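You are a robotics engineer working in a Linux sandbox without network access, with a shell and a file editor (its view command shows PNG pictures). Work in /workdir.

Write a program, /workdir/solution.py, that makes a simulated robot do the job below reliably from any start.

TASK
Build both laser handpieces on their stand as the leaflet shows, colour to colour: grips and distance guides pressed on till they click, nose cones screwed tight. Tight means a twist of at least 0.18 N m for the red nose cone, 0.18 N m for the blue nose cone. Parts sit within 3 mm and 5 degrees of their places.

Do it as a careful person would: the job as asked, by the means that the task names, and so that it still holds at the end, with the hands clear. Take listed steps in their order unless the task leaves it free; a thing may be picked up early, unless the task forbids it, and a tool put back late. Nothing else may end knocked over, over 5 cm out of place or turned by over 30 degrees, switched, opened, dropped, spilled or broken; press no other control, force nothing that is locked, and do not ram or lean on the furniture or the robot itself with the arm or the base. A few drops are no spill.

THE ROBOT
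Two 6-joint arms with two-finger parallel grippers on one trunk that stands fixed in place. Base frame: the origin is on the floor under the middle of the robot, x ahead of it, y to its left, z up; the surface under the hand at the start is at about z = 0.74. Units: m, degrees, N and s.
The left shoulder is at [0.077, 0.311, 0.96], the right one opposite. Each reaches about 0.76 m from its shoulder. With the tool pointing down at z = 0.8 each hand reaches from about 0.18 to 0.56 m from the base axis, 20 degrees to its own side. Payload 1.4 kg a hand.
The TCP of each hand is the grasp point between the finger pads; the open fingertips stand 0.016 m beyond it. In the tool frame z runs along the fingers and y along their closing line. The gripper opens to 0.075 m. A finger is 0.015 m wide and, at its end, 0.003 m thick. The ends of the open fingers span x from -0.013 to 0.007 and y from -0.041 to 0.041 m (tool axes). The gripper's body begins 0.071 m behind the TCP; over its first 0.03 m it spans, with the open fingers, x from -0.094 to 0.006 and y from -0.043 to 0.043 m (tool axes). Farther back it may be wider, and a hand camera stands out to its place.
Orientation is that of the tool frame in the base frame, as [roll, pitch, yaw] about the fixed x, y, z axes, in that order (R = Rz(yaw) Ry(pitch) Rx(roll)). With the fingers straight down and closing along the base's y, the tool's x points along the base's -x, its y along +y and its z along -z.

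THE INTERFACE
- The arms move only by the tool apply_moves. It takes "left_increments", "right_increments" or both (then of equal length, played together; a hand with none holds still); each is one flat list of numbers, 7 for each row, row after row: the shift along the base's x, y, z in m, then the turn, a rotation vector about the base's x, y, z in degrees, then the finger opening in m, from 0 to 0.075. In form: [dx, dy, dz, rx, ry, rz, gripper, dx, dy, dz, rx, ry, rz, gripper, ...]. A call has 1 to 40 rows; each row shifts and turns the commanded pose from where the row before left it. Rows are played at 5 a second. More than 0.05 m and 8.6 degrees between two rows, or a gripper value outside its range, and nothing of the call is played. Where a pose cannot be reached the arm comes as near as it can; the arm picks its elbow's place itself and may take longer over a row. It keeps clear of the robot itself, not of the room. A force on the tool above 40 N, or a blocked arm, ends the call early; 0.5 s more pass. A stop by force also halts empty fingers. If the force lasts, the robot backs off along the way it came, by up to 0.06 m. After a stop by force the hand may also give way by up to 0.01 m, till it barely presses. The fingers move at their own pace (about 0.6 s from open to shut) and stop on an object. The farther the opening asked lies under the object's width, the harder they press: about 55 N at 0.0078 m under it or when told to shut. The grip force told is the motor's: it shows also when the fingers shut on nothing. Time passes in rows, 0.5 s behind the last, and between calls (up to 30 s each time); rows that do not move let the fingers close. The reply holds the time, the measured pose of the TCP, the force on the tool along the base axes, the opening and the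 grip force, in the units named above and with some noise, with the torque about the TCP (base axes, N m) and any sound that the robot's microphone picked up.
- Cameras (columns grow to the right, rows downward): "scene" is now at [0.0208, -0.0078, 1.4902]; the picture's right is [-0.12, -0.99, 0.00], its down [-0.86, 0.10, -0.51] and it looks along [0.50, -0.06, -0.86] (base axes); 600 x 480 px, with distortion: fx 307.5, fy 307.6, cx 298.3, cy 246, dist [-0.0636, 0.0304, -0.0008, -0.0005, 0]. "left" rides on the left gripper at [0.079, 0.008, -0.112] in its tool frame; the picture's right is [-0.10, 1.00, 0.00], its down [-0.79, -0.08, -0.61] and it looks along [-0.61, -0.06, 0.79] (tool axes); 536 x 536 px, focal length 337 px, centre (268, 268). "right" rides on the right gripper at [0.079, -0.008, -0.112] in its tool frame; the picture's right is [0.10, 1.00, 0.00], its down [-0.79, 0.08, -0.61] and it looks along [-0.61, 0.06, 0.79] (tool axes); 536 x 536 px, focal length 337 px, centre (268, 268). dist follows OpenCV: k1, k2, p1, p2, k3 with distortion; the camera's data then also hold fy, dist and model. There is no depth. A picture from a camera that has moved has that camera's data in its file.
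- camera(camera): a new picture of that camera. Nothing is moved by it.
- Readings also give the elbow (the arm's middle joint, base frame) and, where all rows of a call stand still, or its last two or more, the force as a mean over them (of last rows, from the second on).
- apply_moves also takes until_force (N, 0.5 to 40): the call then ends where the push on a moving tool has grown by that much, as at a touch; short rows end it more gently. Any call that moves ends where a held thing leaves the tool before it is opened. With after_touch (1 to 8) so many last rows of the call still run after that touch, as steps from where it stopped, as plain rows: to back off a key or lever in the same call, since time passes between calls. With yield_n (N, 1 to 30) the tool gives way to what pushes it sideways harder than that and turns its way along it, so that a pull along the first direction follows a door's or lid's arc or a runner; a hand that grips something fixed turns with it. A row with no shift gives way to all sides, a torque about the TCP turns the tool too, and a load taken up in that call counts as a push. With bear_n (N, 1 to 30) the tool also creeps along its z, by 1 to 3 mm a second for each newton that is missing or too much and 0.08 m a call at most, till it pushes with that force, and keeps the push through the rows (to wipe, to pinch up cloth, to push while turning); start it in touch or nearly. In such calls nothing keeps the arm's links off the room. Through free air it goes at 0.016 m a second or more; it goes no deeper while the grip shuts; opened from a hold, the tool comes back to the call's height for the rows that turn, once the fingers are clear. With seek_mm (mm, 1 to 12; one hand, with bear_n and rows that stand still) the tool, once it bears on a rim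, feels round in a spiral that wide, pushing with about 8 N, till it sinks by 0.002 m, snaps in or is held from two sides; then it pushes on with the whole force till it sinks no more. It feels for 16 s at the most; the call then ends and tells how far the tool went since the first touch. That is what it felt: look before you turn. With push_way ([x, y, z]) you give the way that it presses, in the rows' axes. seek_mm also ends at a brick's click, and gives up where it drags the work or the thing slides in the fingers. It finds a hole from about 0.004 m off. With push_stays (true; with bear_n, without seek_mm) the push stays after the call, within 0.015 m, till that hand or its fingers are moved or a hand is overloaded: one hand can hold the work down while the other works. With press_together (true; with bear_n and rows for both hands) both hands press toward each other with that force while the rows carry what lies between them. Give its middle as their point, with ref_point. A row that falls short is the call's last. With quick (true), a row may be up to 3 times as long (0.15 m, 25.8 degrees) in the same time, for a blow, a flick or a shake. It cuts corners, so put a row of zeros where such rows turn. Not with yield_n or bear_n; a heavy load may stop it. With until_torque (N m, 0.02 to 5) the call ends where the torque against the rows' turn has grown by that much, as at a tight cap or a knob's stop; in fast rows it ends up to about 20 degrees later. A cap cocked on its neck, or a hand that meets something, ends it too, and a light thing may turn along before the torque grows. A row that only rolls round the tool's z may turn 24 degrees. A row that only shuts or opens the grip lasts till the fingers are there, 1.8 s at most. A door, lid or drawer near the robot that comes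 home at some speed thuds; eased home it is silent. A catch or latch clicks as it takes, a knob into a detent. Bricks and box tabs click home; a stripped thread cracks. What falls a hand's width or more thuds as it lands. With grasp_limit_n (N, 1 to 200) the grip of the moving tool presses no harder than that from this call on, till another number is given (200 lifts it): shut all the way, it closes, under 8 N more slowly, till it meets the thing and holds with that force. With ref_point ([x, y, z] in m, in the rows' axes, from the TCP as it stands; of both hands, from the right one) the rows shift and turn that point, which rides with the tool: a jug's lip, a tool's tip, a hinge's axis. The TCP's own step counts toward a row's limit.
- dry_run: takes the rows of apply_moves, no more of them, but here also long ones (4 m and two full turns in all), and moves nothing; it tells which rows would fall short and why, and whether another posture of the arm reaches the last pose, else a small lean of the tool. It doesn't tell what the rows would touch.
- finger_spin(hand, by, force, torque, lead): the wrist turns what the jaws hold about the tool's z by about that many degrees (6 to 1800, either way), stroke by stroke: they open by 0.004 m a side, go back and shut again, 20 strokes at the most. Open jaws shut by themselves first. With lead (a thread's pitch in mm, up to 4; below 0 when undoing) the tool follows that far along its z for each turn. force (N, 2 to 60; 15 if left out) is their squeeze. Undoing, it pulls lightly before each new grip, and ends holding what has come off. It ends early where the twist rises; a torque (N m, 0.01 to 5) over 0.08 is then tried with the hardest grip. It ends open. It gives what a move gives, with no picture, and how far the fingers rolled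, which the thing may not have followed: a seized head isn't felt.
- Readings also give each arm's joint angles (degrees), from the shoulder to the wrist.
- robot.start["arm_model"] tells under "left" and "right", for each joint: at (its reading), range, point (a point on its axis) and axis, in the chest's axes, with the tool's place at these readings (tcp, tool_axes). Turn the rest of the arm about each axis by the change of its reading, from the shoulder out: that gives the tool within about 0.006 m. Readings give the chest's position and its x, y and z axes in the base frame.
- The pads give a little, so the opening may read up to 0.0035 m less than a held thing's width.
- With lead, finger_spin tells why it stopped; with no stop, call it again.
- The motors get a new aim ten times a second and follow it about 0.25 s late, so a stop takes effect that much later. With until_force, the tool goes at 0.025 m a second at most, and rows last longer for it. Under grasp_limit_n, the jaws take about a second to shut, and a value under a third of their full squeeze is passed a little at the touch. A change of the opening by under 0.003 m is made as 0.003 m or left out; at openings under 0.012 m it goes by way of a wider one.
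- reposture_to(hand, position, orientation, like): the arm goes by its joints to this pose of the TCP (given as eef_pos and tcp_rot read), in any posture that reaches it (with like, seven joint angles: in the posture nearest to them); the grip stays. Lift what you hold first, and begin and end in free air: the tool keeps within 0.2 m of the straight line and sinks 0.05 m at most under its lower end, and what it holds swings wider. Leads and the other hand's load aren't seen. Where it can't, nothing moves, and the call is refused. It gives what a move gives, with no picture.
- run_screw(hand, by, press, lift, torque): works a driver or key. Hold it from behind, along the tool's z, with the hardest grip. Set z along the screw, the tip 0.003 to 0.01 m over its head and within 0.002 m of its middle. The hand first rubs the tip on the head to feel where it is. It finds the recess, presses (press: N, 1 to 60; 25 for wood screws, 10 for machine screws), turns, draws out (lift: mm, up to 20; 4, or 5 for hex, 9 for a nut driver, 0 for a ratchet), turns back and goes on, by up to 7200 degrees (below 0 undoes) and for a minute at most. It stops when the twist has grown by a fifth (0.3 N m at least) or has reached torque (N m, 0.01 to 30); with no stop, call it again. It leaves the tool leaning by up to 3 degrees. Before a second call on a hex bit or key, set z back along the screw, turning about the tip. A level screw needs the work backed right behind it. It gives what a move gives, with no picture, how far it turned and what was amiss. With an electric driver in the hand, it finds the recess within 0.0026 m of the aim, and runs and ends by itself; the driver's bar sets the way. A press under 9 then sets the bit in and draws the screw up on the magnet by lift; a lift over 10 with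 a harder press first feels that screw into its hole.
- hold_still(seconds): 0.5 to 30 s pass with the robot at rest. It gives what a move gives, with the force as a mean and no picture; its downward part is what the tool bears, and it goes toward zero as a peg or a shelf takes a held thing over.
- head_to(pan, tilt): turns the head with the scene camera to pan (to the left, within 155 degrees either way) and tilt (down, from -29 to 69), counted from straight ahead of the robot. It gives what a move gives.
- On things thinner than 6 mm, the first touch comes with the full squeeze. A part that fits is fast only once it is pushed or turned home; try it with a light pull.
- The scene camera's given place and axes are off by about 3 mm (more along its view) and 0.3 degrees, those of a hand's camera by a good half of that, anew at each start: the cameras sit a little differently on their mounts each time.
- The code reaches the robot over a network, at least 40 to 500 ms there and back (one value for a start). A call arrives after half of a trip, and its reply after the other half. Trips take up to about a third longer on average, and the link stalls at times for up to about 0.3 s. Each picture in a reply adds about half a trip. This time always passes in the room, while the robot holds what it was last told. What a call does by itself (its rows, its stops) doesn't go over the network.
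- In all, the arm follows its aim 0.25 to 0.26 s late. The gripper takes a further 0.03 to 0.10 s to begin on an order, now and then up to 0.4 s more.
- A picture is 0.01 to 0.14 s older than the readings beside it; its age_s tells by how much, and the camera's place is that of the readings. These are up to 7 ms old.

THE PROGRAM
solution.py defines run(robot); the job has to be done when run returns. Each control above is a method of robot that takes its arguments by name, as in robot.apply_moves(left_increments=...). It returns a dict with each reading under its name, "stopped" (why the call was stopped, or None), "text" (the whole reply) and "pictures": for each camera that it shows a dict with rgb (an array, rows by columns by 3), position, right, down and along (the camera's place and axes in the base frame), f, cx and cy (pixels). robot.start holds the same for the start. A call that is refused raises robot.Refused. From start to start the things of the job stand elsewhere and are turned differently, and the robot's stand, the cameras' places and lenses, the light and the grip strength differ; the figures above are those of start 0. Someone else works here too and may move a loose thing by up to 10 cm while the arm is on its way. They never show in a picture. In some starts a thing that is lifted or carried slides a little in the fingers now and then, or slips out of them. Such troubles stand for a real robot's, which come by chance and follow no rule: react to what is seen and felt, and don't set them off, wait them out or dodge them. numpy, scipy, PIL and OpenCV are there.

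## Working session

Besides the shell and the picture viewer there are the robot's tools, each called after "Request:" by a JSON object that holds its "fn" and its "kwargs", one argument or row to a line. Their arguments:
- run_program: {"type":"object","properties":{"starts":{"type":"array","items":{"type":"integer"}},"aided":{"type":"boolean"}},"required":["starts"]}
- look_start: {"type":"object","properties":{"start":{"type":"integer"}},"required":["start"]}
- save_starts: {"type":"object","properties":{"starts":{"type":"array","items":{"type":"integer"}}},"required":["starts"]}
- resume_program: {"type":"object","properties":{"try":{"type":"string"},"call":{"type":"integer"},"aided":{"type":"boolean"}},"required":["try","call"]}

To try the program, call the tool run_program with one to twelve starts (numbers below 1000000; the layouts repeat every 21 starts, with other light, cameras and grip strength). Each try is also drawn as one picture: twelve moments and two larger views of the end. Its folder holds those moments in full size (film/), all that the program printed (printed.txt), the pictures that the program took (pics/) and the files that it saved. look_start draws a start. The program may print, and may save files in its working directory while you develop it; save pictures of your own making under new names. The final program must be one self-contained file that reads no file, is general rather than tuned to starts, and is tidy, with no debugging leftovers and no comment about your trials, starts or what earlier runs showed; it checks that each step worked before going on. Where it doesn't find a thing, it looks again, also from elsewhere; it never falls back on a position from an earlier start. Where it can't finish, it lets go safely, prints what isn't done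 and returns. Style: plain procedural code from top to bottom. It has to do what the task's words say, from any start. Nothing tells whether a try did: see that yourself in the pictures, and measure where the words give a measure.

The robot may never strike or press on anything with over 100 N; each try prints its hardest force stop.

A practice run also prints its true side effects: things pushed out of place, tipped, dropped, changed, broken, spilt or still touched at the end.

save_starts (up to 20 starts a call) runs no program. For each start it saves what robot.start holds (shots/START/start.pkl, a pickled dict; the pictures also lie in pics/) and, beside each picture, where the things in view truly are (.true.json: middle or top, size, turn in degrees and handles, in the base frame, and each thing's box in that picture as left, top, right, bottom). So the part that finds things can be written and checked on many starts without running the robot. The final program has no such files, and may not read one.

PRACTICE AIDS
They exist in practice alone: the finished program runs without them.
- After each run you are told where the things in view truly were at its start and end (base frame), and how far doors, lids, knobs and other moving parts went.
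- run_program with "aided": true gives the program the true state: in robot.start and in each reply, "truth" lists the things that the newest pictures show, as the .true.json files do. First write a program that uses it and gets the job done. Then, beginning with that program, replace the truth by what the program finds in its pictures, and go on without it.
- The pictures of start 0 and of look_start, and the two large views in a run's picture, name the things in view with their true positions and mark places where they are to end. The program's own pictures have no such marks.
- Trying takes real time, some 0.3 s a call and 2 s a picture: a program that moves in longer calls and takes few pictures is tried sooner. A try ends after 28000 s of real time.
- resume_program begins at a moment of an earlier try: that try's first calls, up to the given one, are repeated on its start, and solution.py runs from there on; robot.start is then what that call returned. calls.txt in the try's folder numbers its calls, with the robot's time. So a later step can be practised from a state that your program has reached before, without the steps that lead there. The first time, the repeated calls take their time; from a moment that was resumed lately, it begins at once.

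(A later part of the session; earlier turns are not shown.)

View /tmp/m1.png

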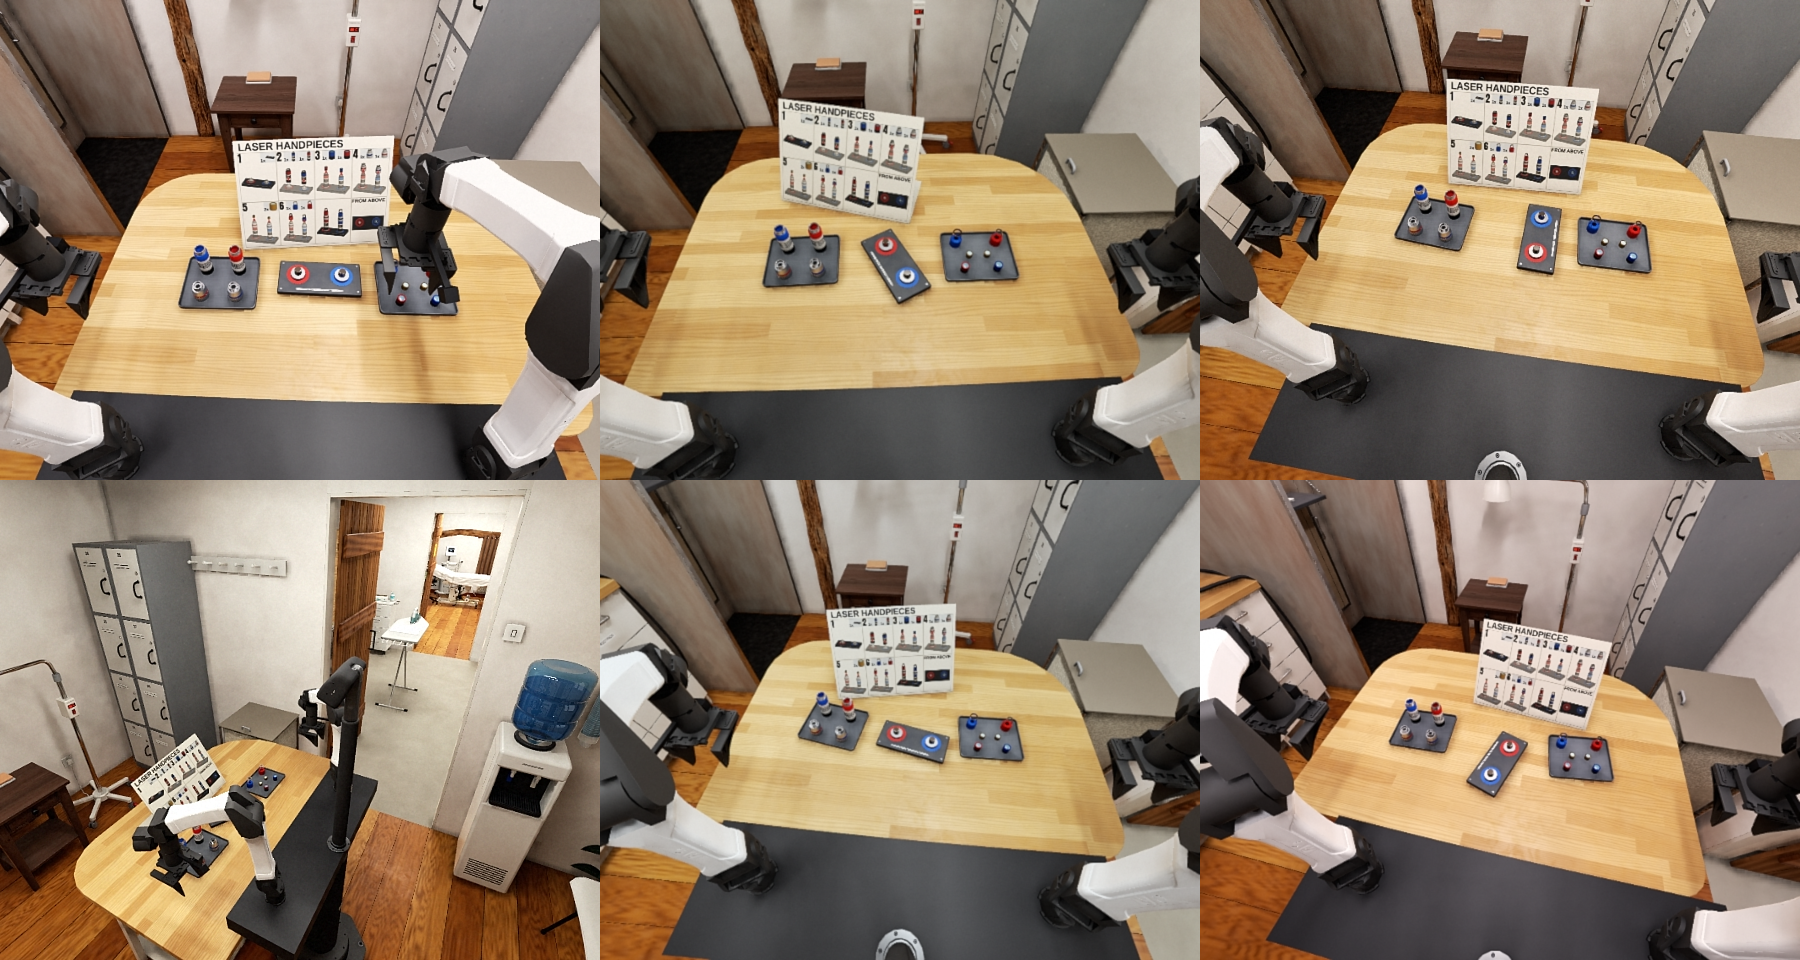

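View /tmp/m2.png

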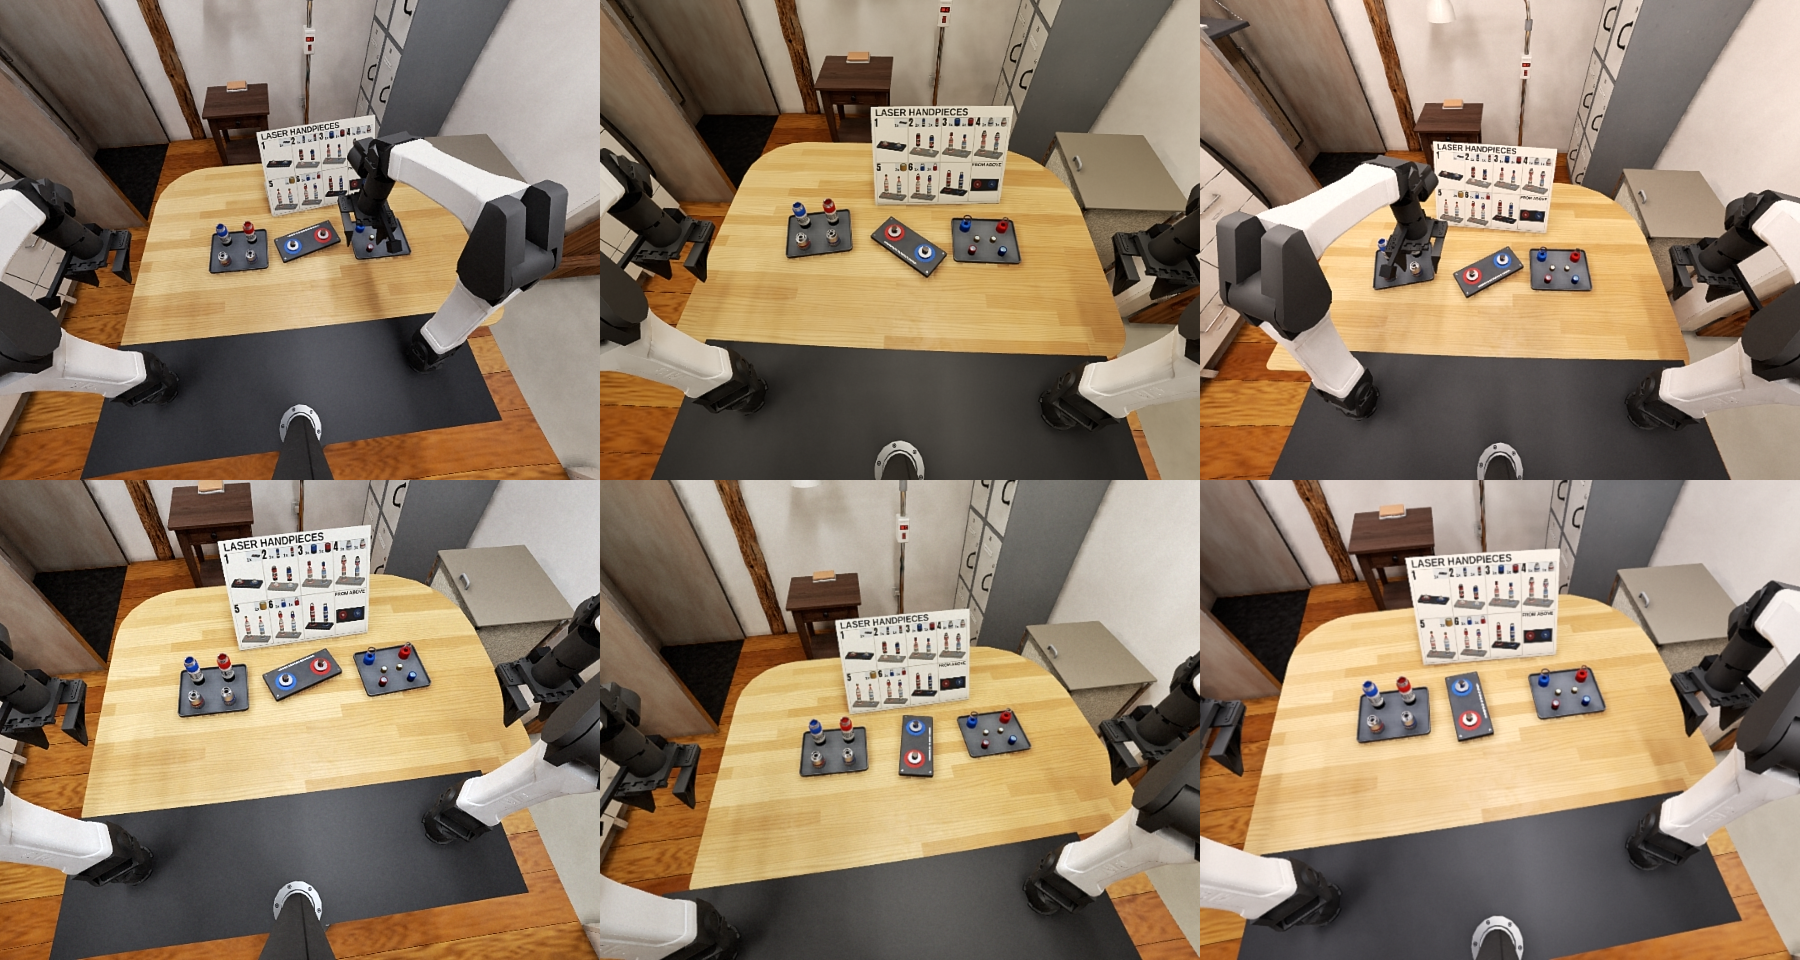

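Request:
{"fn": "save_starts", "kwargs": {
  "starts": [20,21,22,30,39,40,41,51,60,61]
}}

```text
shots/20: start.pkl, pics/000_scene.true.json, pics/000_right.true.json, pics/000_left.true.json
shots/21: start.pkl, pics/000_scene.true.json, pics/000_right.true.json, pics/000_left.true.json
shots/22: start.pkl, pics/000_scene.true.json, pics/000_right.true.json, pics/000_left.true.json
shots/30: start.pkl, pics/000_scene.true.json, pics/000_right.true.json, pics/000_left.true.json
shots/39: start.pkl, pics/000_scene.true.json, pics/000_right.true.json, pics/000_left.true.json
shots/40: start.pkl, pics/000_scene.true.json, pics/000_right.true.json, pics/000_left.true.json
shots/41: start.pkl, pics/000_scene.true.json, pics/000_right.true.json, pics/000_left.true.json
shots/51: start.pkl, pics/000_scene.true.json, pics/000_right.true.json, pics/000_left.true.json
shots/60: start.pkl, pics/000_scene.true.json, pics/000_right.true.json, pics/000_left.true.json
shots/61: start.pkl, pics/000_scene.true.json, pics/000_right.true.json, pics/000_left.true.json
```

View /tmp/m3.png

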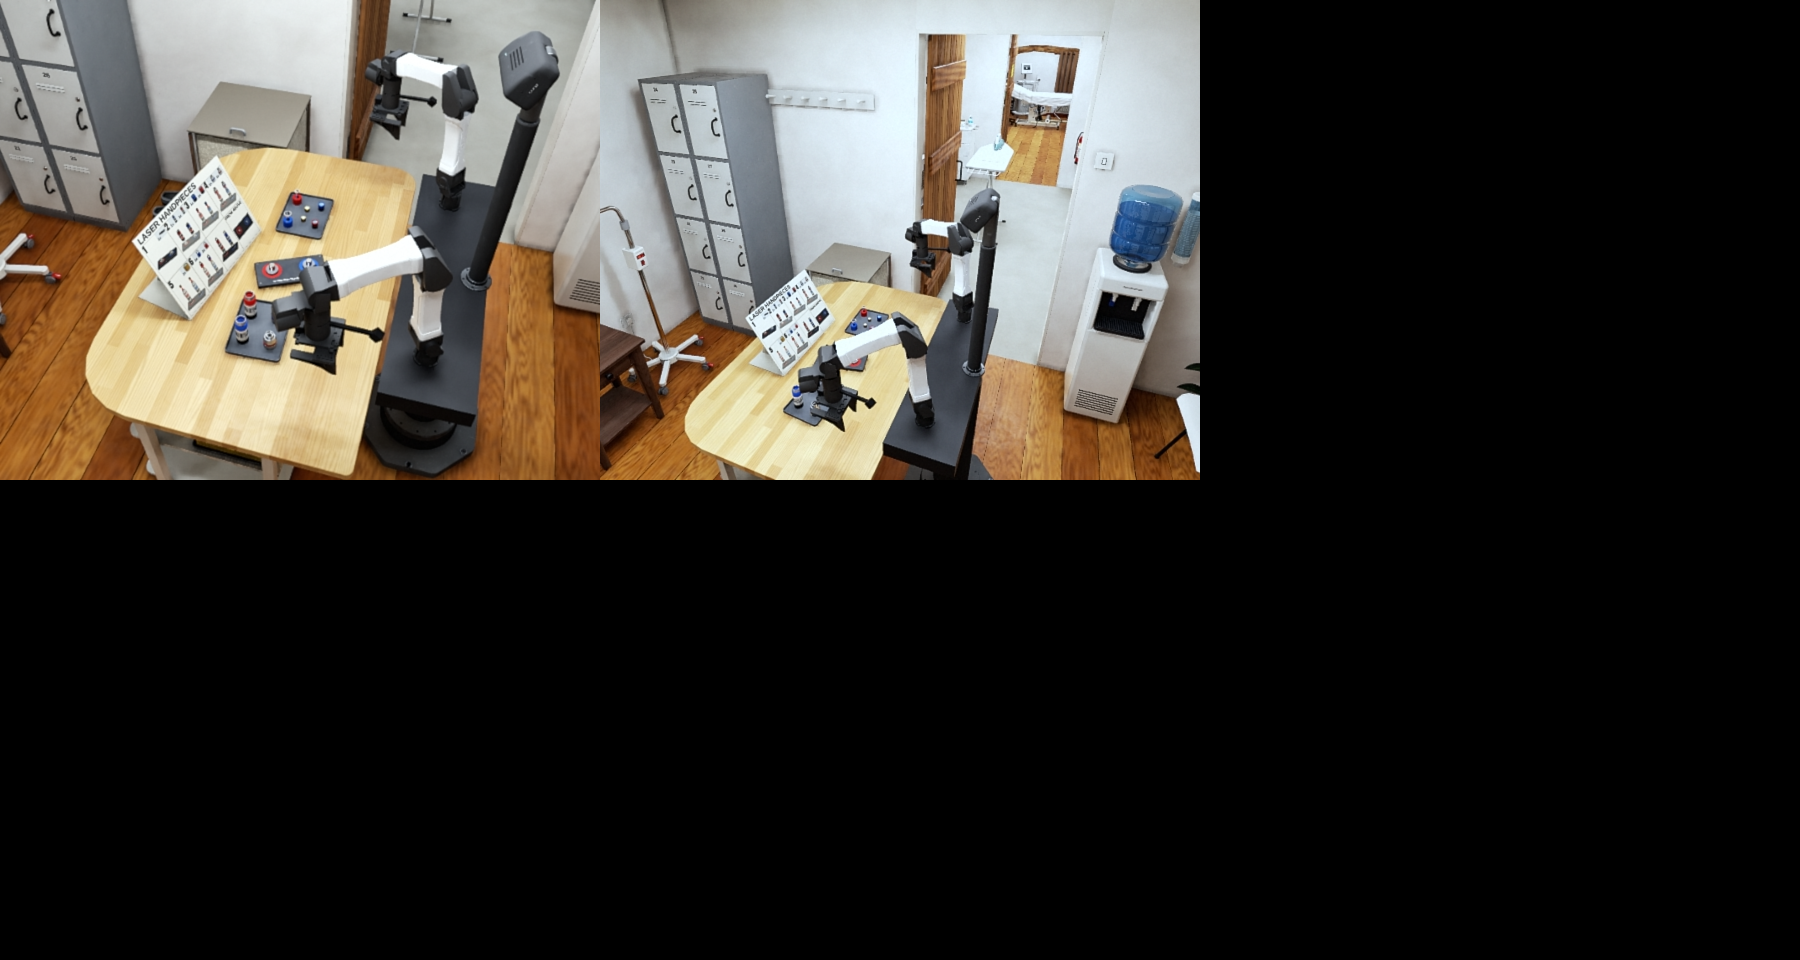

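```bash
cd /workdir; python3 -c "
import json,glob,pickle
for s in [20,21,22,30,39,40,41,51,60,61]:
    d=json.load(open(f'shots/{s}/pics/000_scene.true.json'))
    st=pickle.load(open(f'shots/{s}/start.pkl','rb'))
    print('---',s, st.get('head pan, tilt'), st['left_eef_pos'], st['right_eef_pos'], st['pictures']['scene']['position'], st['pictures']['scene']['f'], st['pictures']['left']['f'], st['pictures']['left']['rgb'].shape)
    print('  '+' | '.join(f\"{t['name']} {t['centre']} y{t['yaw']}\" for t in d['things'] if 'tray' in t['name'] or 'stand' in t['name'] or 'leaf' in t['name']))
"
mkdir -p dev
cat > solution.py <<'EOF'
import numpy as np, pickle, time
from scipy.spatial.transform import Rotation as Rot

def pose(r,h):
    return np.array(r[h+'_eef_pos']), Rot.from_euler('xyz',r[h+'_tcp_rot'],degrees=True).as_matrix()
def Rdown(yaw=0,pitch=0):
    return Rot.from_euler('z',yaw,degrees=True).as_matrix()@Rot.from_euler('y',-pitch,degrees=True).as_matrix()@np.diag([-1.,1,-1])
def run(robot):
    last=robot.start
    print(last.get('truth'))
    log=[]
    def go(h,p,R,g=0.075):
        nonlocal last
        p0,R0=pose(last,h)
        d=np.array(p)-p0; rv=Rot.from_matrix(R@R0.T).as_rotvec(degrees=True)
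        n=int(max(1,np.ceil(np.linalg.norm(d)/0.03),np.ceil(np.linalg.norm(rv)/7)))
        rows=list(np.r_[d/n,rv/n,g])*n
        last=robot.apply_moves(**{h+'_increments':[float(x) for x in rows]})
        p1,R1=pose(last,h)
        print(h,'aim',p,'got',p1,'rot err',Rot.from_matrix(R1@R.T).as_rotvec(degrees=True).round(1),last['stopped'],list(last['pictures'].keys()),last['time'])
        log.append(last)
        return last
    go('left',[0.45,0.26,0.95],Rdown())
    print(last['text']); print(last.keys()); print(last.get('truth'))
    r=robot.camera(camera='left'); print(r['text'], r.keys()); log.append(r)
    go('left',[0.45,0.26,0.85],Rdown())
    log.append(robot.camera(camera='left'))
    go('left',[0.45,0.2,0.95],Rdown())
    go('left',[0.48,0.05,0.95],Rdown(-30))
    log.append(robot.camera(camera='left'))
    go('left',[0.48,0.05,0.85],Rdown(-30))
    log.append(robot.camera(camera='left'))
    go('left',[0.48,0.05,1.0],Rdown(0))
    go('left',[0.55,0.05,0.95],Rdown(0,25))
    log.append(robot.camera(camera='left'))
    go('left',[0.35,0.3,1.0],Rdown(0))
    go('right',[0.45,-0.24,0.95],Rdown())
    log.append(robot.camera(camera='right'))
    go('right',[0.46,-0.24,0.82],Rdown())
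    log.append(robot.camera(camera='right'))
    pickle.dump(log,open('log.pkl','wb'))
EOF
```

```text
--- 20 [16.5, 47.3] [0.2483, 0.4815, 1.004] [0.2761, -0.4422, 0.9621] [0.0302 0.0226 1.5058] 289.2 336.8 (536, 536, 3)
  handpiece stand [0.51, 0.056, 0.762] y29.0 | grip tray [0.524, 0.329, 0.747] y-79.0 | optics tray [0.525, -0.19, 0.747] y-90.0
--- 21 [2.2, 47.7] [0.2624, 0.4667, 0.9625] [0.2632, -0.4591, 0.9623] [0.033  0.0031 1.5053] 321.3 336.8 (536, 536, 3)
  handpiece stand [0.516, 0.048, 0.762] y168.0 | grip tray [0.525, 0.26, 0.747] y-90.0 | optics tray [0.525, -0.24, 0.747] y-90.0
--- 22 [6.6, 59.6] [0.2626, 0.461, 0.9628] [0.2627, -0.4639, 0.9626] [0.0208 0.0077 1.4898] 313.4 336.8 (536, 536, 3)
  handpiece stand [0.533, 0.013, 0.762] y-61.0 | grip tray [0.526, 0.267, 0.747] y-92.0 | optics tray [0.525, -0.24, 0.747] y-90.0
--- 30 [-0.3, 53.6] [0.2771, 0.4381, 0.9623] [0.2449, -0.4825, 1.0093] [ 2.7500e-02 -3.0000e-04  1.4973e+00] 288.2 336.8 (536, 536, 3)
  handpiece stand [0.5, -0.033, 0.762] y59.0 | grip tray [0.475, 0.21, 0.747] y-90.0 | optics tray [0.475, -0.29, 0.747] y-90.0
--- 39 None [0.2657, 0.4622, 0.9625] [0.2612, -0.4638, 0.9616] [-1.0194  0.7613  2.1432] 607.2 336.8 (536, 536, 3)
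  handpiece stand [0.502, 0.021, 0.762] y-155.0 | grip tray [0.527, 0.254, 0.747] y-87.0 | optics tray [0.525, -0.24, 0.747] y-90.0
--- 40 [6.6, 55.2] [0.2594, 0.4649, 0.9647] [0.2658, -0.4605, 0.9629] [0.0254 0.0083 1.4954] 243.8 336.8 (536, 536, 3)
  handpiece stand [0.524, 0.04, 0.762] y11.0 | grip tray [0.522, 0.278, 0.747] y-95.0 | optics tray [0.525, -0.24, 0.747] y-90.0
--- 41 [5.6, 63.3] [0.247, 0.4824, 0.964] [0.278, -0.443, 0.9632] [0.0165 0.0061 1.4858] 290.5 336.8 (536, 536, 3)
  handpiece stand [0.51, 0.056, 0.762] y29.0 | grip tray [0.524, 0.329, 0.747] y-79.0 | optics tray [0.525, -0.19, 0.747] y-90.0
--- 51 [-16.4, 61.7] [0.277, 0.4381, 0.9625] [0.2457, -0.4837, 1.0078] [ 0.016  -0.0183  1.4876] 245.7 336.8 (536, 536, 3)
  handpiece stand [0.5, -0.033, 0.762] y59.0 | grip tray [0.475, 0.21, 0.747] y-90.0 | optics tray [0.475, -0.29, 0.747] y-90.0
--- 60 [13.1, 64.2] [0.2647, 0.4648, 0.963] [0.2605, -0.4622, 1.0178] [0.014  0.0139 1.4848] 249.0 336.8 (536, 536, 3)
  handpiece stand [0.502, 0.021, 0.762] y-155.0 | grip tray [0.527, 0.254, 0.747] y-87.0 | optics tray [0.525, -0.24, 0.747] y-90.0
--- 61 [12.5, 55.2] [0.2597, 0.4651, 0.9649] [0.2655, -0.4602, 0.9626] [0.0242 0.0156 1.4954] 261.7 336.8 (536, 536, 3)
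  handpiece stand [0.524, 0.04, 0.762] y11.0 | grip tray [0.522, 0.278, 0.747] y-95.0 | optics tray [0.525, -0.24, 0.747] y-90.0
```

Request:
{"fn": "run_program", "kwargs": {
  "starts": [0],
  "aided": true
}}

```text
start 0: the program ran to its end; ended at 19 s after 17 calls; force stops 0; side effects: none; picture: runs/004_start0/film.png
truly, at the start (base frame, m): handpiece stand middle [0.516, 0.048, 0.762], turned 168.0 degrees; red focus lens middle [0.48, -0.195, 0.757], turned -90.0 degrees; tip lens middle [0.525, -0.215, 0.752], turned -90.0 degrees; blue focus lens middle [0.48, -0.285, 0.757], turned -90.0 degrees; tip lens middle [0.525, -0.265, 0.752], turned -90.0 degrees; red handpiece grip middle [0.565, 0.215, 0.792], turned -90.0 degrees; red nose cone middle [0.485, 0.305, 0.77], turned -90.0 degrees; red distance guide middle [0.57, -0.298, 0.771], turned -90.0 degrees; blue handpiece grip middle [0.565, 0.305, 0.792], turned -90.0 degrees; blue nose cone middle [0.485, 0.215, 0.77], turned -90.0 degrees; blue distance guide middle [0.57, -0.182, 0.771], turned -90.0 degrees; grip tray middle [0.525, 0.26, 0.747], turned -90.0 degrees; optics tray middle [0.525, -0.24, 0.747], turned -90.0 degrees
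truly, at the end (base frame, m): handpiece stand middle [0.516, 0.048, 0.762], turned 168.0 degrees; red focus lens middle [0.48, -0.195, 0.757], turned -90.0 degrees; tip lens middle [0.525, -0.215, 0.752], turned -90.0 degrees; blue focus lens middle [0.48, -0.285, 0.757], turned -90.0 degrees; tip lens middle [0.525, -0.265, 0.752], turned -90.0 degrees; red handpiece grip middle [0.565, 0.215, 0.792], turned -90.0 degrees; red nose cone middle [0.485, 0.305, 0.77], turned -90.0 degrees; red distance guide middle [0.57, -0.298, 0.771], turned -90.0 degrees; blue handpiece grip middle [0.565, 0.305, 0.792], turned -90.0 degrees; blue nose cone middle [0.485, 0.215, 0.77], turned -90.0 degrees; blue distance guide middle [0.57, -0.182, 0.771], turned -90.0 degrees; optics tray middle [0.525, -0.24, 0.747], turned -90.0 degrees; grip tray middle [0.525, 0.26, 0.747], turned -90.0 degrees; handpiece leaflet middle [0.764, 0.104, 0.873], turned -90.0 degrees
focus lens', 'centre': [0.48, -0.285, 0.757], 'size': [0.022, 0.022, 0.026], 'yaw': -90.0, 'tilt': 0, 'foot_top_z': [0.744, 0.77]}, {'name': 'tip lens', 'centre': [0.525, -0.265, 0.752], 'size': [0.018, 0.018, 0.016], 'yaw': -90.0, 'tilt': 0, 'foot_top_z': [0.744, 0.76]}, {'name': 'red handpiece grip', 'centre': [0.565, 0.215, 0.792], 'size': [0.035, 0.035, 0.097], 'yaw': -90.0, 'tilt': 0, 'foot_top_z': [0.744, 0.841]}, {'name': 'red nose cone', 'centre': [0.485, 0.305, 0.77], 'size': [0.039, 0.039, 0.052], 'yaw': -90.0, 'tilt': 0, 'foot_top_z': [0.744, 0.796]}, {'name': 'red distance guide', 'centre': [0.57, -0.298, 0.771], 'size': [0.032, 0.032, 0.054], 'yaw': -90.0, 'tilt': 0, 'foot_top_z': [0.744, 0.798]}, {'name': 'blue handpiece grip', 'centre': [0.565, 0.305, 0.792], 'size': [0.035, 0.035, 0.097], 'yaw': -90.0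, 'tilt': 0, 'foot_top_z': [0.744, 0.841]}, {'name': 'blue nose cone', 'centre': [0.485, 0.215, 0.77], 'size': [0.039, 0.039, 0.052], 'yaw': -90.0, 'tilt': 0, 'foot_top_z': [0.744, 0.796]}, {'name': 'blue distance guide', 'centre': [0.57, -0.182, 0.771], 'size': [0.032, 0.032, 0.053], 'yaw': -90.0, 'tilt': 0, 'foot_top_z': [0.744, 0.797]}, {'name': 'grip tray', 'centre': [0.525, 0.26, 0.747], 'size': [0.2, 0.16, 0.014], 'yaw': -90.0, 'tilt': 0, 'foot_top_z': [0.74, 0.754]}, {'name': 'handpiece leaflet', 'centre': [0.764, 0.104, 0.873], 'size': [0.42, 0.193, 0.265], 'yaw': -90.0, 'tilt': 0, 'foot_top_z': [0.74, 1.005]}, {'name': 'optics tray', 'centre': [0.525, -0.24, 0.747], 'size': [0.2, 0.16, 0.014], 'yaw': -90.0, 'tilt': 0, 'foot_top_z': [0.74, 0.754]}]
taken dict_keys(['stopped', 'text', 'taken', 'truth', 'pictures'])
left aim [0.45, 0.26, 0.85] got [0.4542 0.2584 0.8555] rot err [ 0.  -0.4  0.3] None [] 4.3
left aim [0.45, 0.2, 0.95] got [0.4502 0.2044 0.9426] rot err [0.1 0.7 0.1] None [] 6.0
left aim [0.48, 0.05, 0.95] got [0.4565 0.1607 0.9471] rot err [-0.3 -0.1 22.2] None [] 7.0
left aim [0.48, 0.05, 0.85] got [0.4719 0.0861 0.8867] rot err [-0.5 -0.4  7.4] None [] 8.7
left aim [0.48, 0.05, 1.0] got [0.4707 0.0859 0.8851] rot err [ -0.3  -0.4 -22.6] None [] 9.8
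left aim [0.55, 0.05, 0.95] got [0.5108 0.0684 0.9194] rot err [  1.6  11.3 -11.4] None [] 11.0
left aim [0.35, 0.3, 1.0] got [0.3508 0.2989 0.9908] rot err [1.2 0.9 0.2] None [] 13.9
right aim [0.45, -0.24, 0.95] got [ 0.447  -0.2411  0.9545] rot err [ 0.1 -0.5  0. ] None [] 16.6
right aim [0.46, -0.24, 0.82] got [ 0.4644 -0.2382  0.8235] rot err [ 0.2 -0.5  0. ] None [] 18.4
```

```bash
cd /workdir/runs/004_start0; ls -R . | head -60; cat calls.txt; grep -v "centre" printed.txt | cut -c1-300; python3 -c "
import pickle
L=pickle.load(open('log.pkl','rb'))
for r in L:
    if 'time' in r: print([l for l in r['text'].split('\n') if not l.startswith(('left_','right_','chest','head'))], r['left_joint angles'])
"
```

```text
.:
calls.txt
film
film.png
log.pkl
pics
printed.txt
solution.py

./film:
00_0s.png
01_0s.png
02_6s.png
03_6s.png
04_6s.png
05_11s.png
06_11s.png
07_17s.png
08_17s.png
09_17s.png
10_19s.png
11_19s.png

./pics:
000_left.json
000_left.png
000_right.json
000_right.png
000_scene.json
000_scene.png
002_left.json
002_left.png
004_left.json
004_left.png
008_left.json
008_left.png
010_left.json
010_left.png
014_left.json
014_left.png
018_right.json
018_right.png
020_right.json
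020_right.png
1 2.6 s apply_moves
2 2.8 s camera
3 4.3 s apply_moves
4 4.4 s camera
5 6.0 s apply_moves
6 7.0 s apply_moves
7 7.2 s camera
8 8.7 s apply_moves
9 8.8 s camera
10 9.8 s apply_moves
11 11.0 s apply_moves
12 11.2 s camera
13 13.9 s apply_moves
14 16.6 s apply_moves
15 16.7 s camera
16 18.4 s apply_moves
17 18.6 s camera
left aim [0.45, 0.26, 0.95] got [0.4479 0.2621 0.9519] rot err [-0.  -0.4 -0.3] None [] 2.6
time: 2.6
left_eef_pos: [0.4479, 0.2621, 0.9519]
left_tcp_rot: [180.0, 0.4, 179.7]
left_contact_force: [-2.9, 0.8, -0.4]
left_ft_torque: [0.02, -0.03, -0.05]
left_grip_width: 0.0751
left_finger_force: 0.0
left_joint angles: [5.0, 37.5, 0.0, 61.1, 81.0, 90.0, 4.7]
left_elbow: [0.24, 0.2841, 1.1701]
right_eef_pos: [0.2671, -0.4626, 1.0263]
right_tcp_rot: [-179.3, 0.1, 179.8]
right_contact_force: [0.5, -0.6, -0.5]
right_ft_torque: [0.01, -0.03, 0.01]
right_grip_width: 0.0751
right_finger_force: 0.0
right_joint angles: [-32.7, 6.3, 0.0, 87.4, 85.8, 90.5, -32.4]
right_elbow: [0.101, -0.326, 1.2221]
left joints allow a turn about the tool's z of: [120.0, -110.0]
chest position: [-0.0001, 0.0, 0.9599]
chest axes: [[1.0, 0.0, 0.0], [0.0, 1.0, 0.0], [0.0, 0.0, 1.0]]
head pan, tilt: [-6.7, 59.5]
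dict_keys(['stopped', 'text', 'time', 'left_eef_pos', 'left_tcp_rot', 'left_contact_force', 'left_ft_torque', 'left_grip_width', 'left_finger_force', 'left_joint angles', 'left_elbow', 'right_eef_pos', 'right_tcp_rot', 'right_contact_force', 'right_ft_torque', 'right_grip_width', 'right_finger_force
taken dict_keys(['stopped', 'text', 'taken', 'truth', 'pictures'])
left aim [0.45, 0.26, 0.85] got [0.4542 0.2584 0.8555] rot err [ 0.  -0.4  0.3] None [] 4.3
left aim [0.45, 0.2, 0.95] got [0.4502 0.2044 0.9426] rot err [0.1 0.7 0.1] None [] 6.0
left aim [0.48, 0.05, 0.95] got [0.4565 0.1607 0.9471] rot err [-0.3 -0.1 22.2] None [] 7.0
left aim [0.48, 0.05, 0.85] got [0.4719 0.0861 0.8867] rot err [-0.5 -0.4  7.4] None [] 8.7
left aim [0.48, 0.05, 1.0] got [0.4707 0.0859 0.8851] rot err [ -0.3  -0.4 -22.6] None [] 9.8
left aim [0.55, 0.05, 0.95] got [0.5108 0.0684 0.9194] rot err [  1.6  11.3 -11.4] None [] 11.0
left aim [0.35, 0.3, 1.0] got [0.3508 0.2989 0.9908] rot err [1.2 0.9 0.2] None [] 13.9
right aim [0.45, -0.24, 0.95] got [ 0.447  -0.2411  0.9545] rot err [ 0.1 -0.5  0. ] None [] 16.6
right aim [0.46, -0.24, 0.82] got [ 0.4644 -0.2382  0.8235] rot err [ 0.2 -0.5  0. ] None [] 18.4
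['time: 2.6', "left joints allow a turn about the tool's z of: [120.0, -110.0]"] [5.0, 37.5, 0.0, 61.1, 81.0, 90.0, 4.7]
['time: 4.3', "left joints allow a turn about the tool's z of: [130.0, -110.0]"] [5.4, 41.3, 0.0, 76.8, 61.6, 90.0, 5.7]
['time: 6.0', "left joints allow a turn about the tool's z of: [130.0, -100.0]"] [12.4, 42.0, 0.0, 55.9, 82.8, 89.9, 12.5]
['time: 7.0', 'left hand out of reach, approached as far as the arm can: row 2 (row 2: joint 4 at its end (1 is at the shoulder); short by 0.01 m and 2.0 degrees)', "left joints allow a turn about the tool's z of: [130.0, -110.0]"] [18.2, 47.7, 0.0, 44.7, 87.4, 89.8, 10.4]
['time: 8.7', 'left hand out of reach, approached as far as the arm can: row 4 (row 4: joint 4 at its end (1 is at the shoulder); short by 0.021 m and 3.0 degrees)', "left joints allow a turn about the tool's z of: [120.0, -110.0]"] [26.9, 64.9, 0.0, 26.1, 88.3, 89.7, 4.3]
['time: 9.8', 'left hand out of reach, approached as far as the arm can: row 1 (row 1: joint 4 at its end (1 is at the shoulder); short by 0.027 m and 5.0 degrees)', "left joints allow a turn about the tool's z of: [120.0, -110.0]"] [27.0, 64.8, 0.0, 26.8, 88.0, 89.8, 4.4]
['time: 11.0', 'left hand out of reach, approached as far as the arm can: row 3 (row 3: joint 4 at its end (1 is at the shoulder); short by 0.012 m and 3.0 degrees)', "left joints allow a turn about the tool's z of: [140.0, 0.0]"] [27.2, 65.1, 0.0, 17.2, 84.8, 94.1, 15.3]
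['time: 13.9', "left joints allow a turn about the tool's z of: [120.0, -120.0]"] [0.7, 14.7, 0.0, 85.7, 80.5, 91.2, 1.0]
['time: 16.6', "right joints allow a turn about the tool's z of: [110.0, -130.0]"] [0.7, 14.7, 0.0, 85.7, 80.5, 91.2, 1.0]
['time: 18.4', "right joints allow a turn about the tool's z of: [110.0, -130.0]"] [0.7, 14.6, 0.0, 85.7, 80.5, 91.2, 1.0]
```

View /workdir/runs/004_start0/film.png

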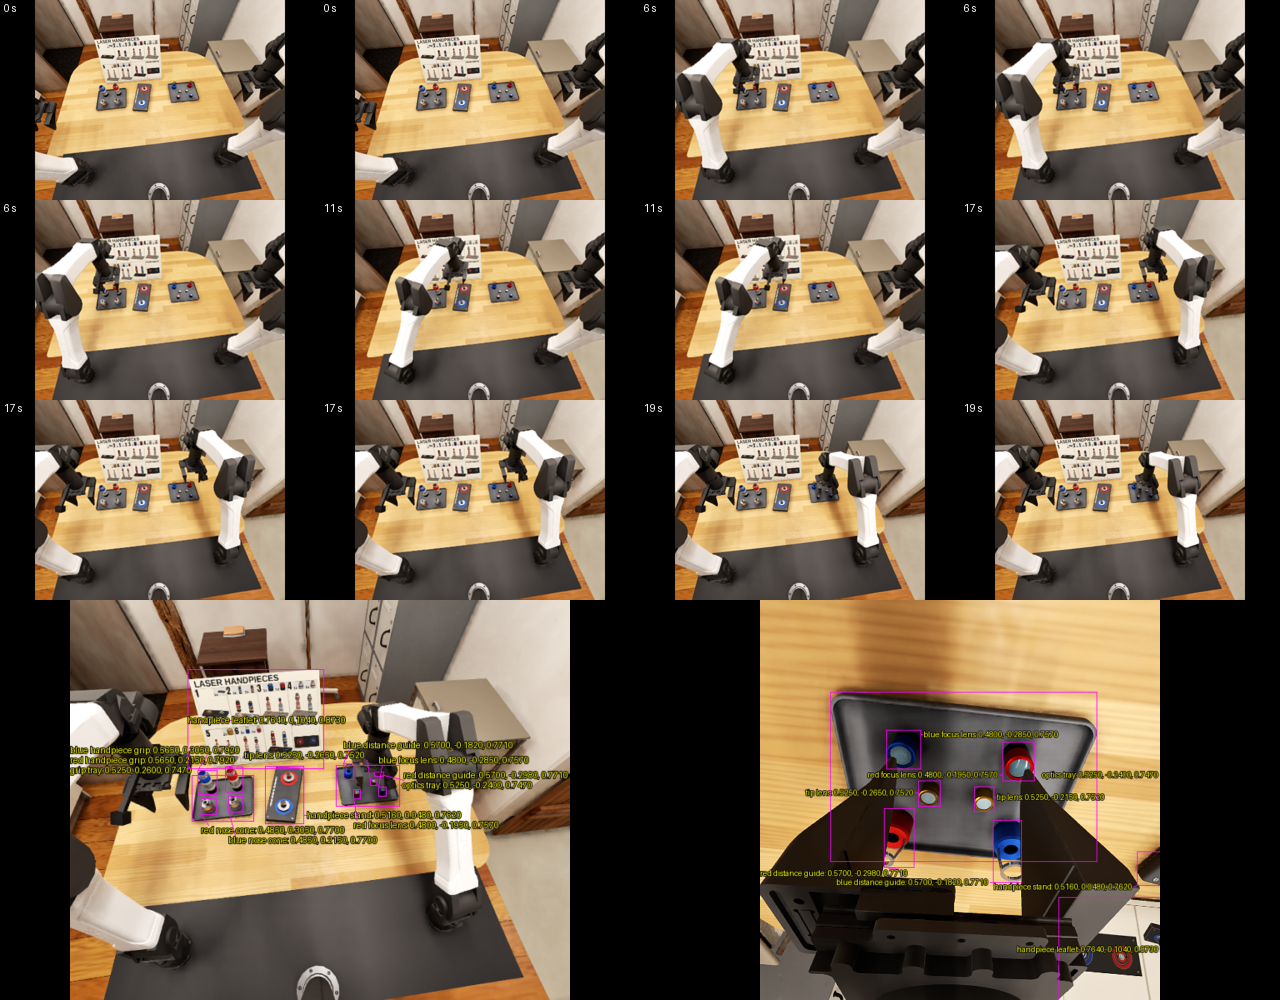

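```bash
cd /workdir; cat > dev/mont.py <<'EOF'
import sys
from PIL import Image, ImageDraw
def mont(files,out,cols=3,scale=1,rot=False,crop=None):
    ims=[Image.open(f).convert('RGB') for f in files]
    if crop: ims=[im.crop(crop) for im in ims]
    if rot: ims=[im.rotate(180) for im in ims]
    if scale!=1: ims=[im.resize((int(im.width*scale),int(im.height*scale)),Image.LANCZOS) for im in ims]
    w=max(i.width for i in ims);h=max(i.height for i in ims)
    W=Image.new('RGB',(w*min(cols,len(ims)),h*((len(ims)+cols-1)//cols)))
    for i,(im,f) in enumerate(zip(ims,files)):
        ImageDraw.Draw(im).text((3,3),f.split('/')[-1],fill=(0,255,0))
        W.paste(im,((i%cols)*w,(i//cols)*h))
    W.save(out)
if __name__=='__main__':
    import argparse
    a=argparse.ArgumentParser();a.add_argument('files',nargs='+');a.add_argument('-o',default='/tmp/m.png');a.add_argument('-c',type=int,default=3);a.add_argument('-s',type=float,default=1);a.add_argument('-r',action='store_true');a.add_argument('--crop',type=int,nargs=4)
    a=a.parse_args();mont(a.files,a.o,a.c,a.s,a.r,a.crop)
EOF
cd runs/004_start0/pics; python3 /workdir/dev/mont.py -r 002_left.png 004_left.png 008_left.png 010_left.png 014_left.png 020_right.png
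```

```text
(no output)
```

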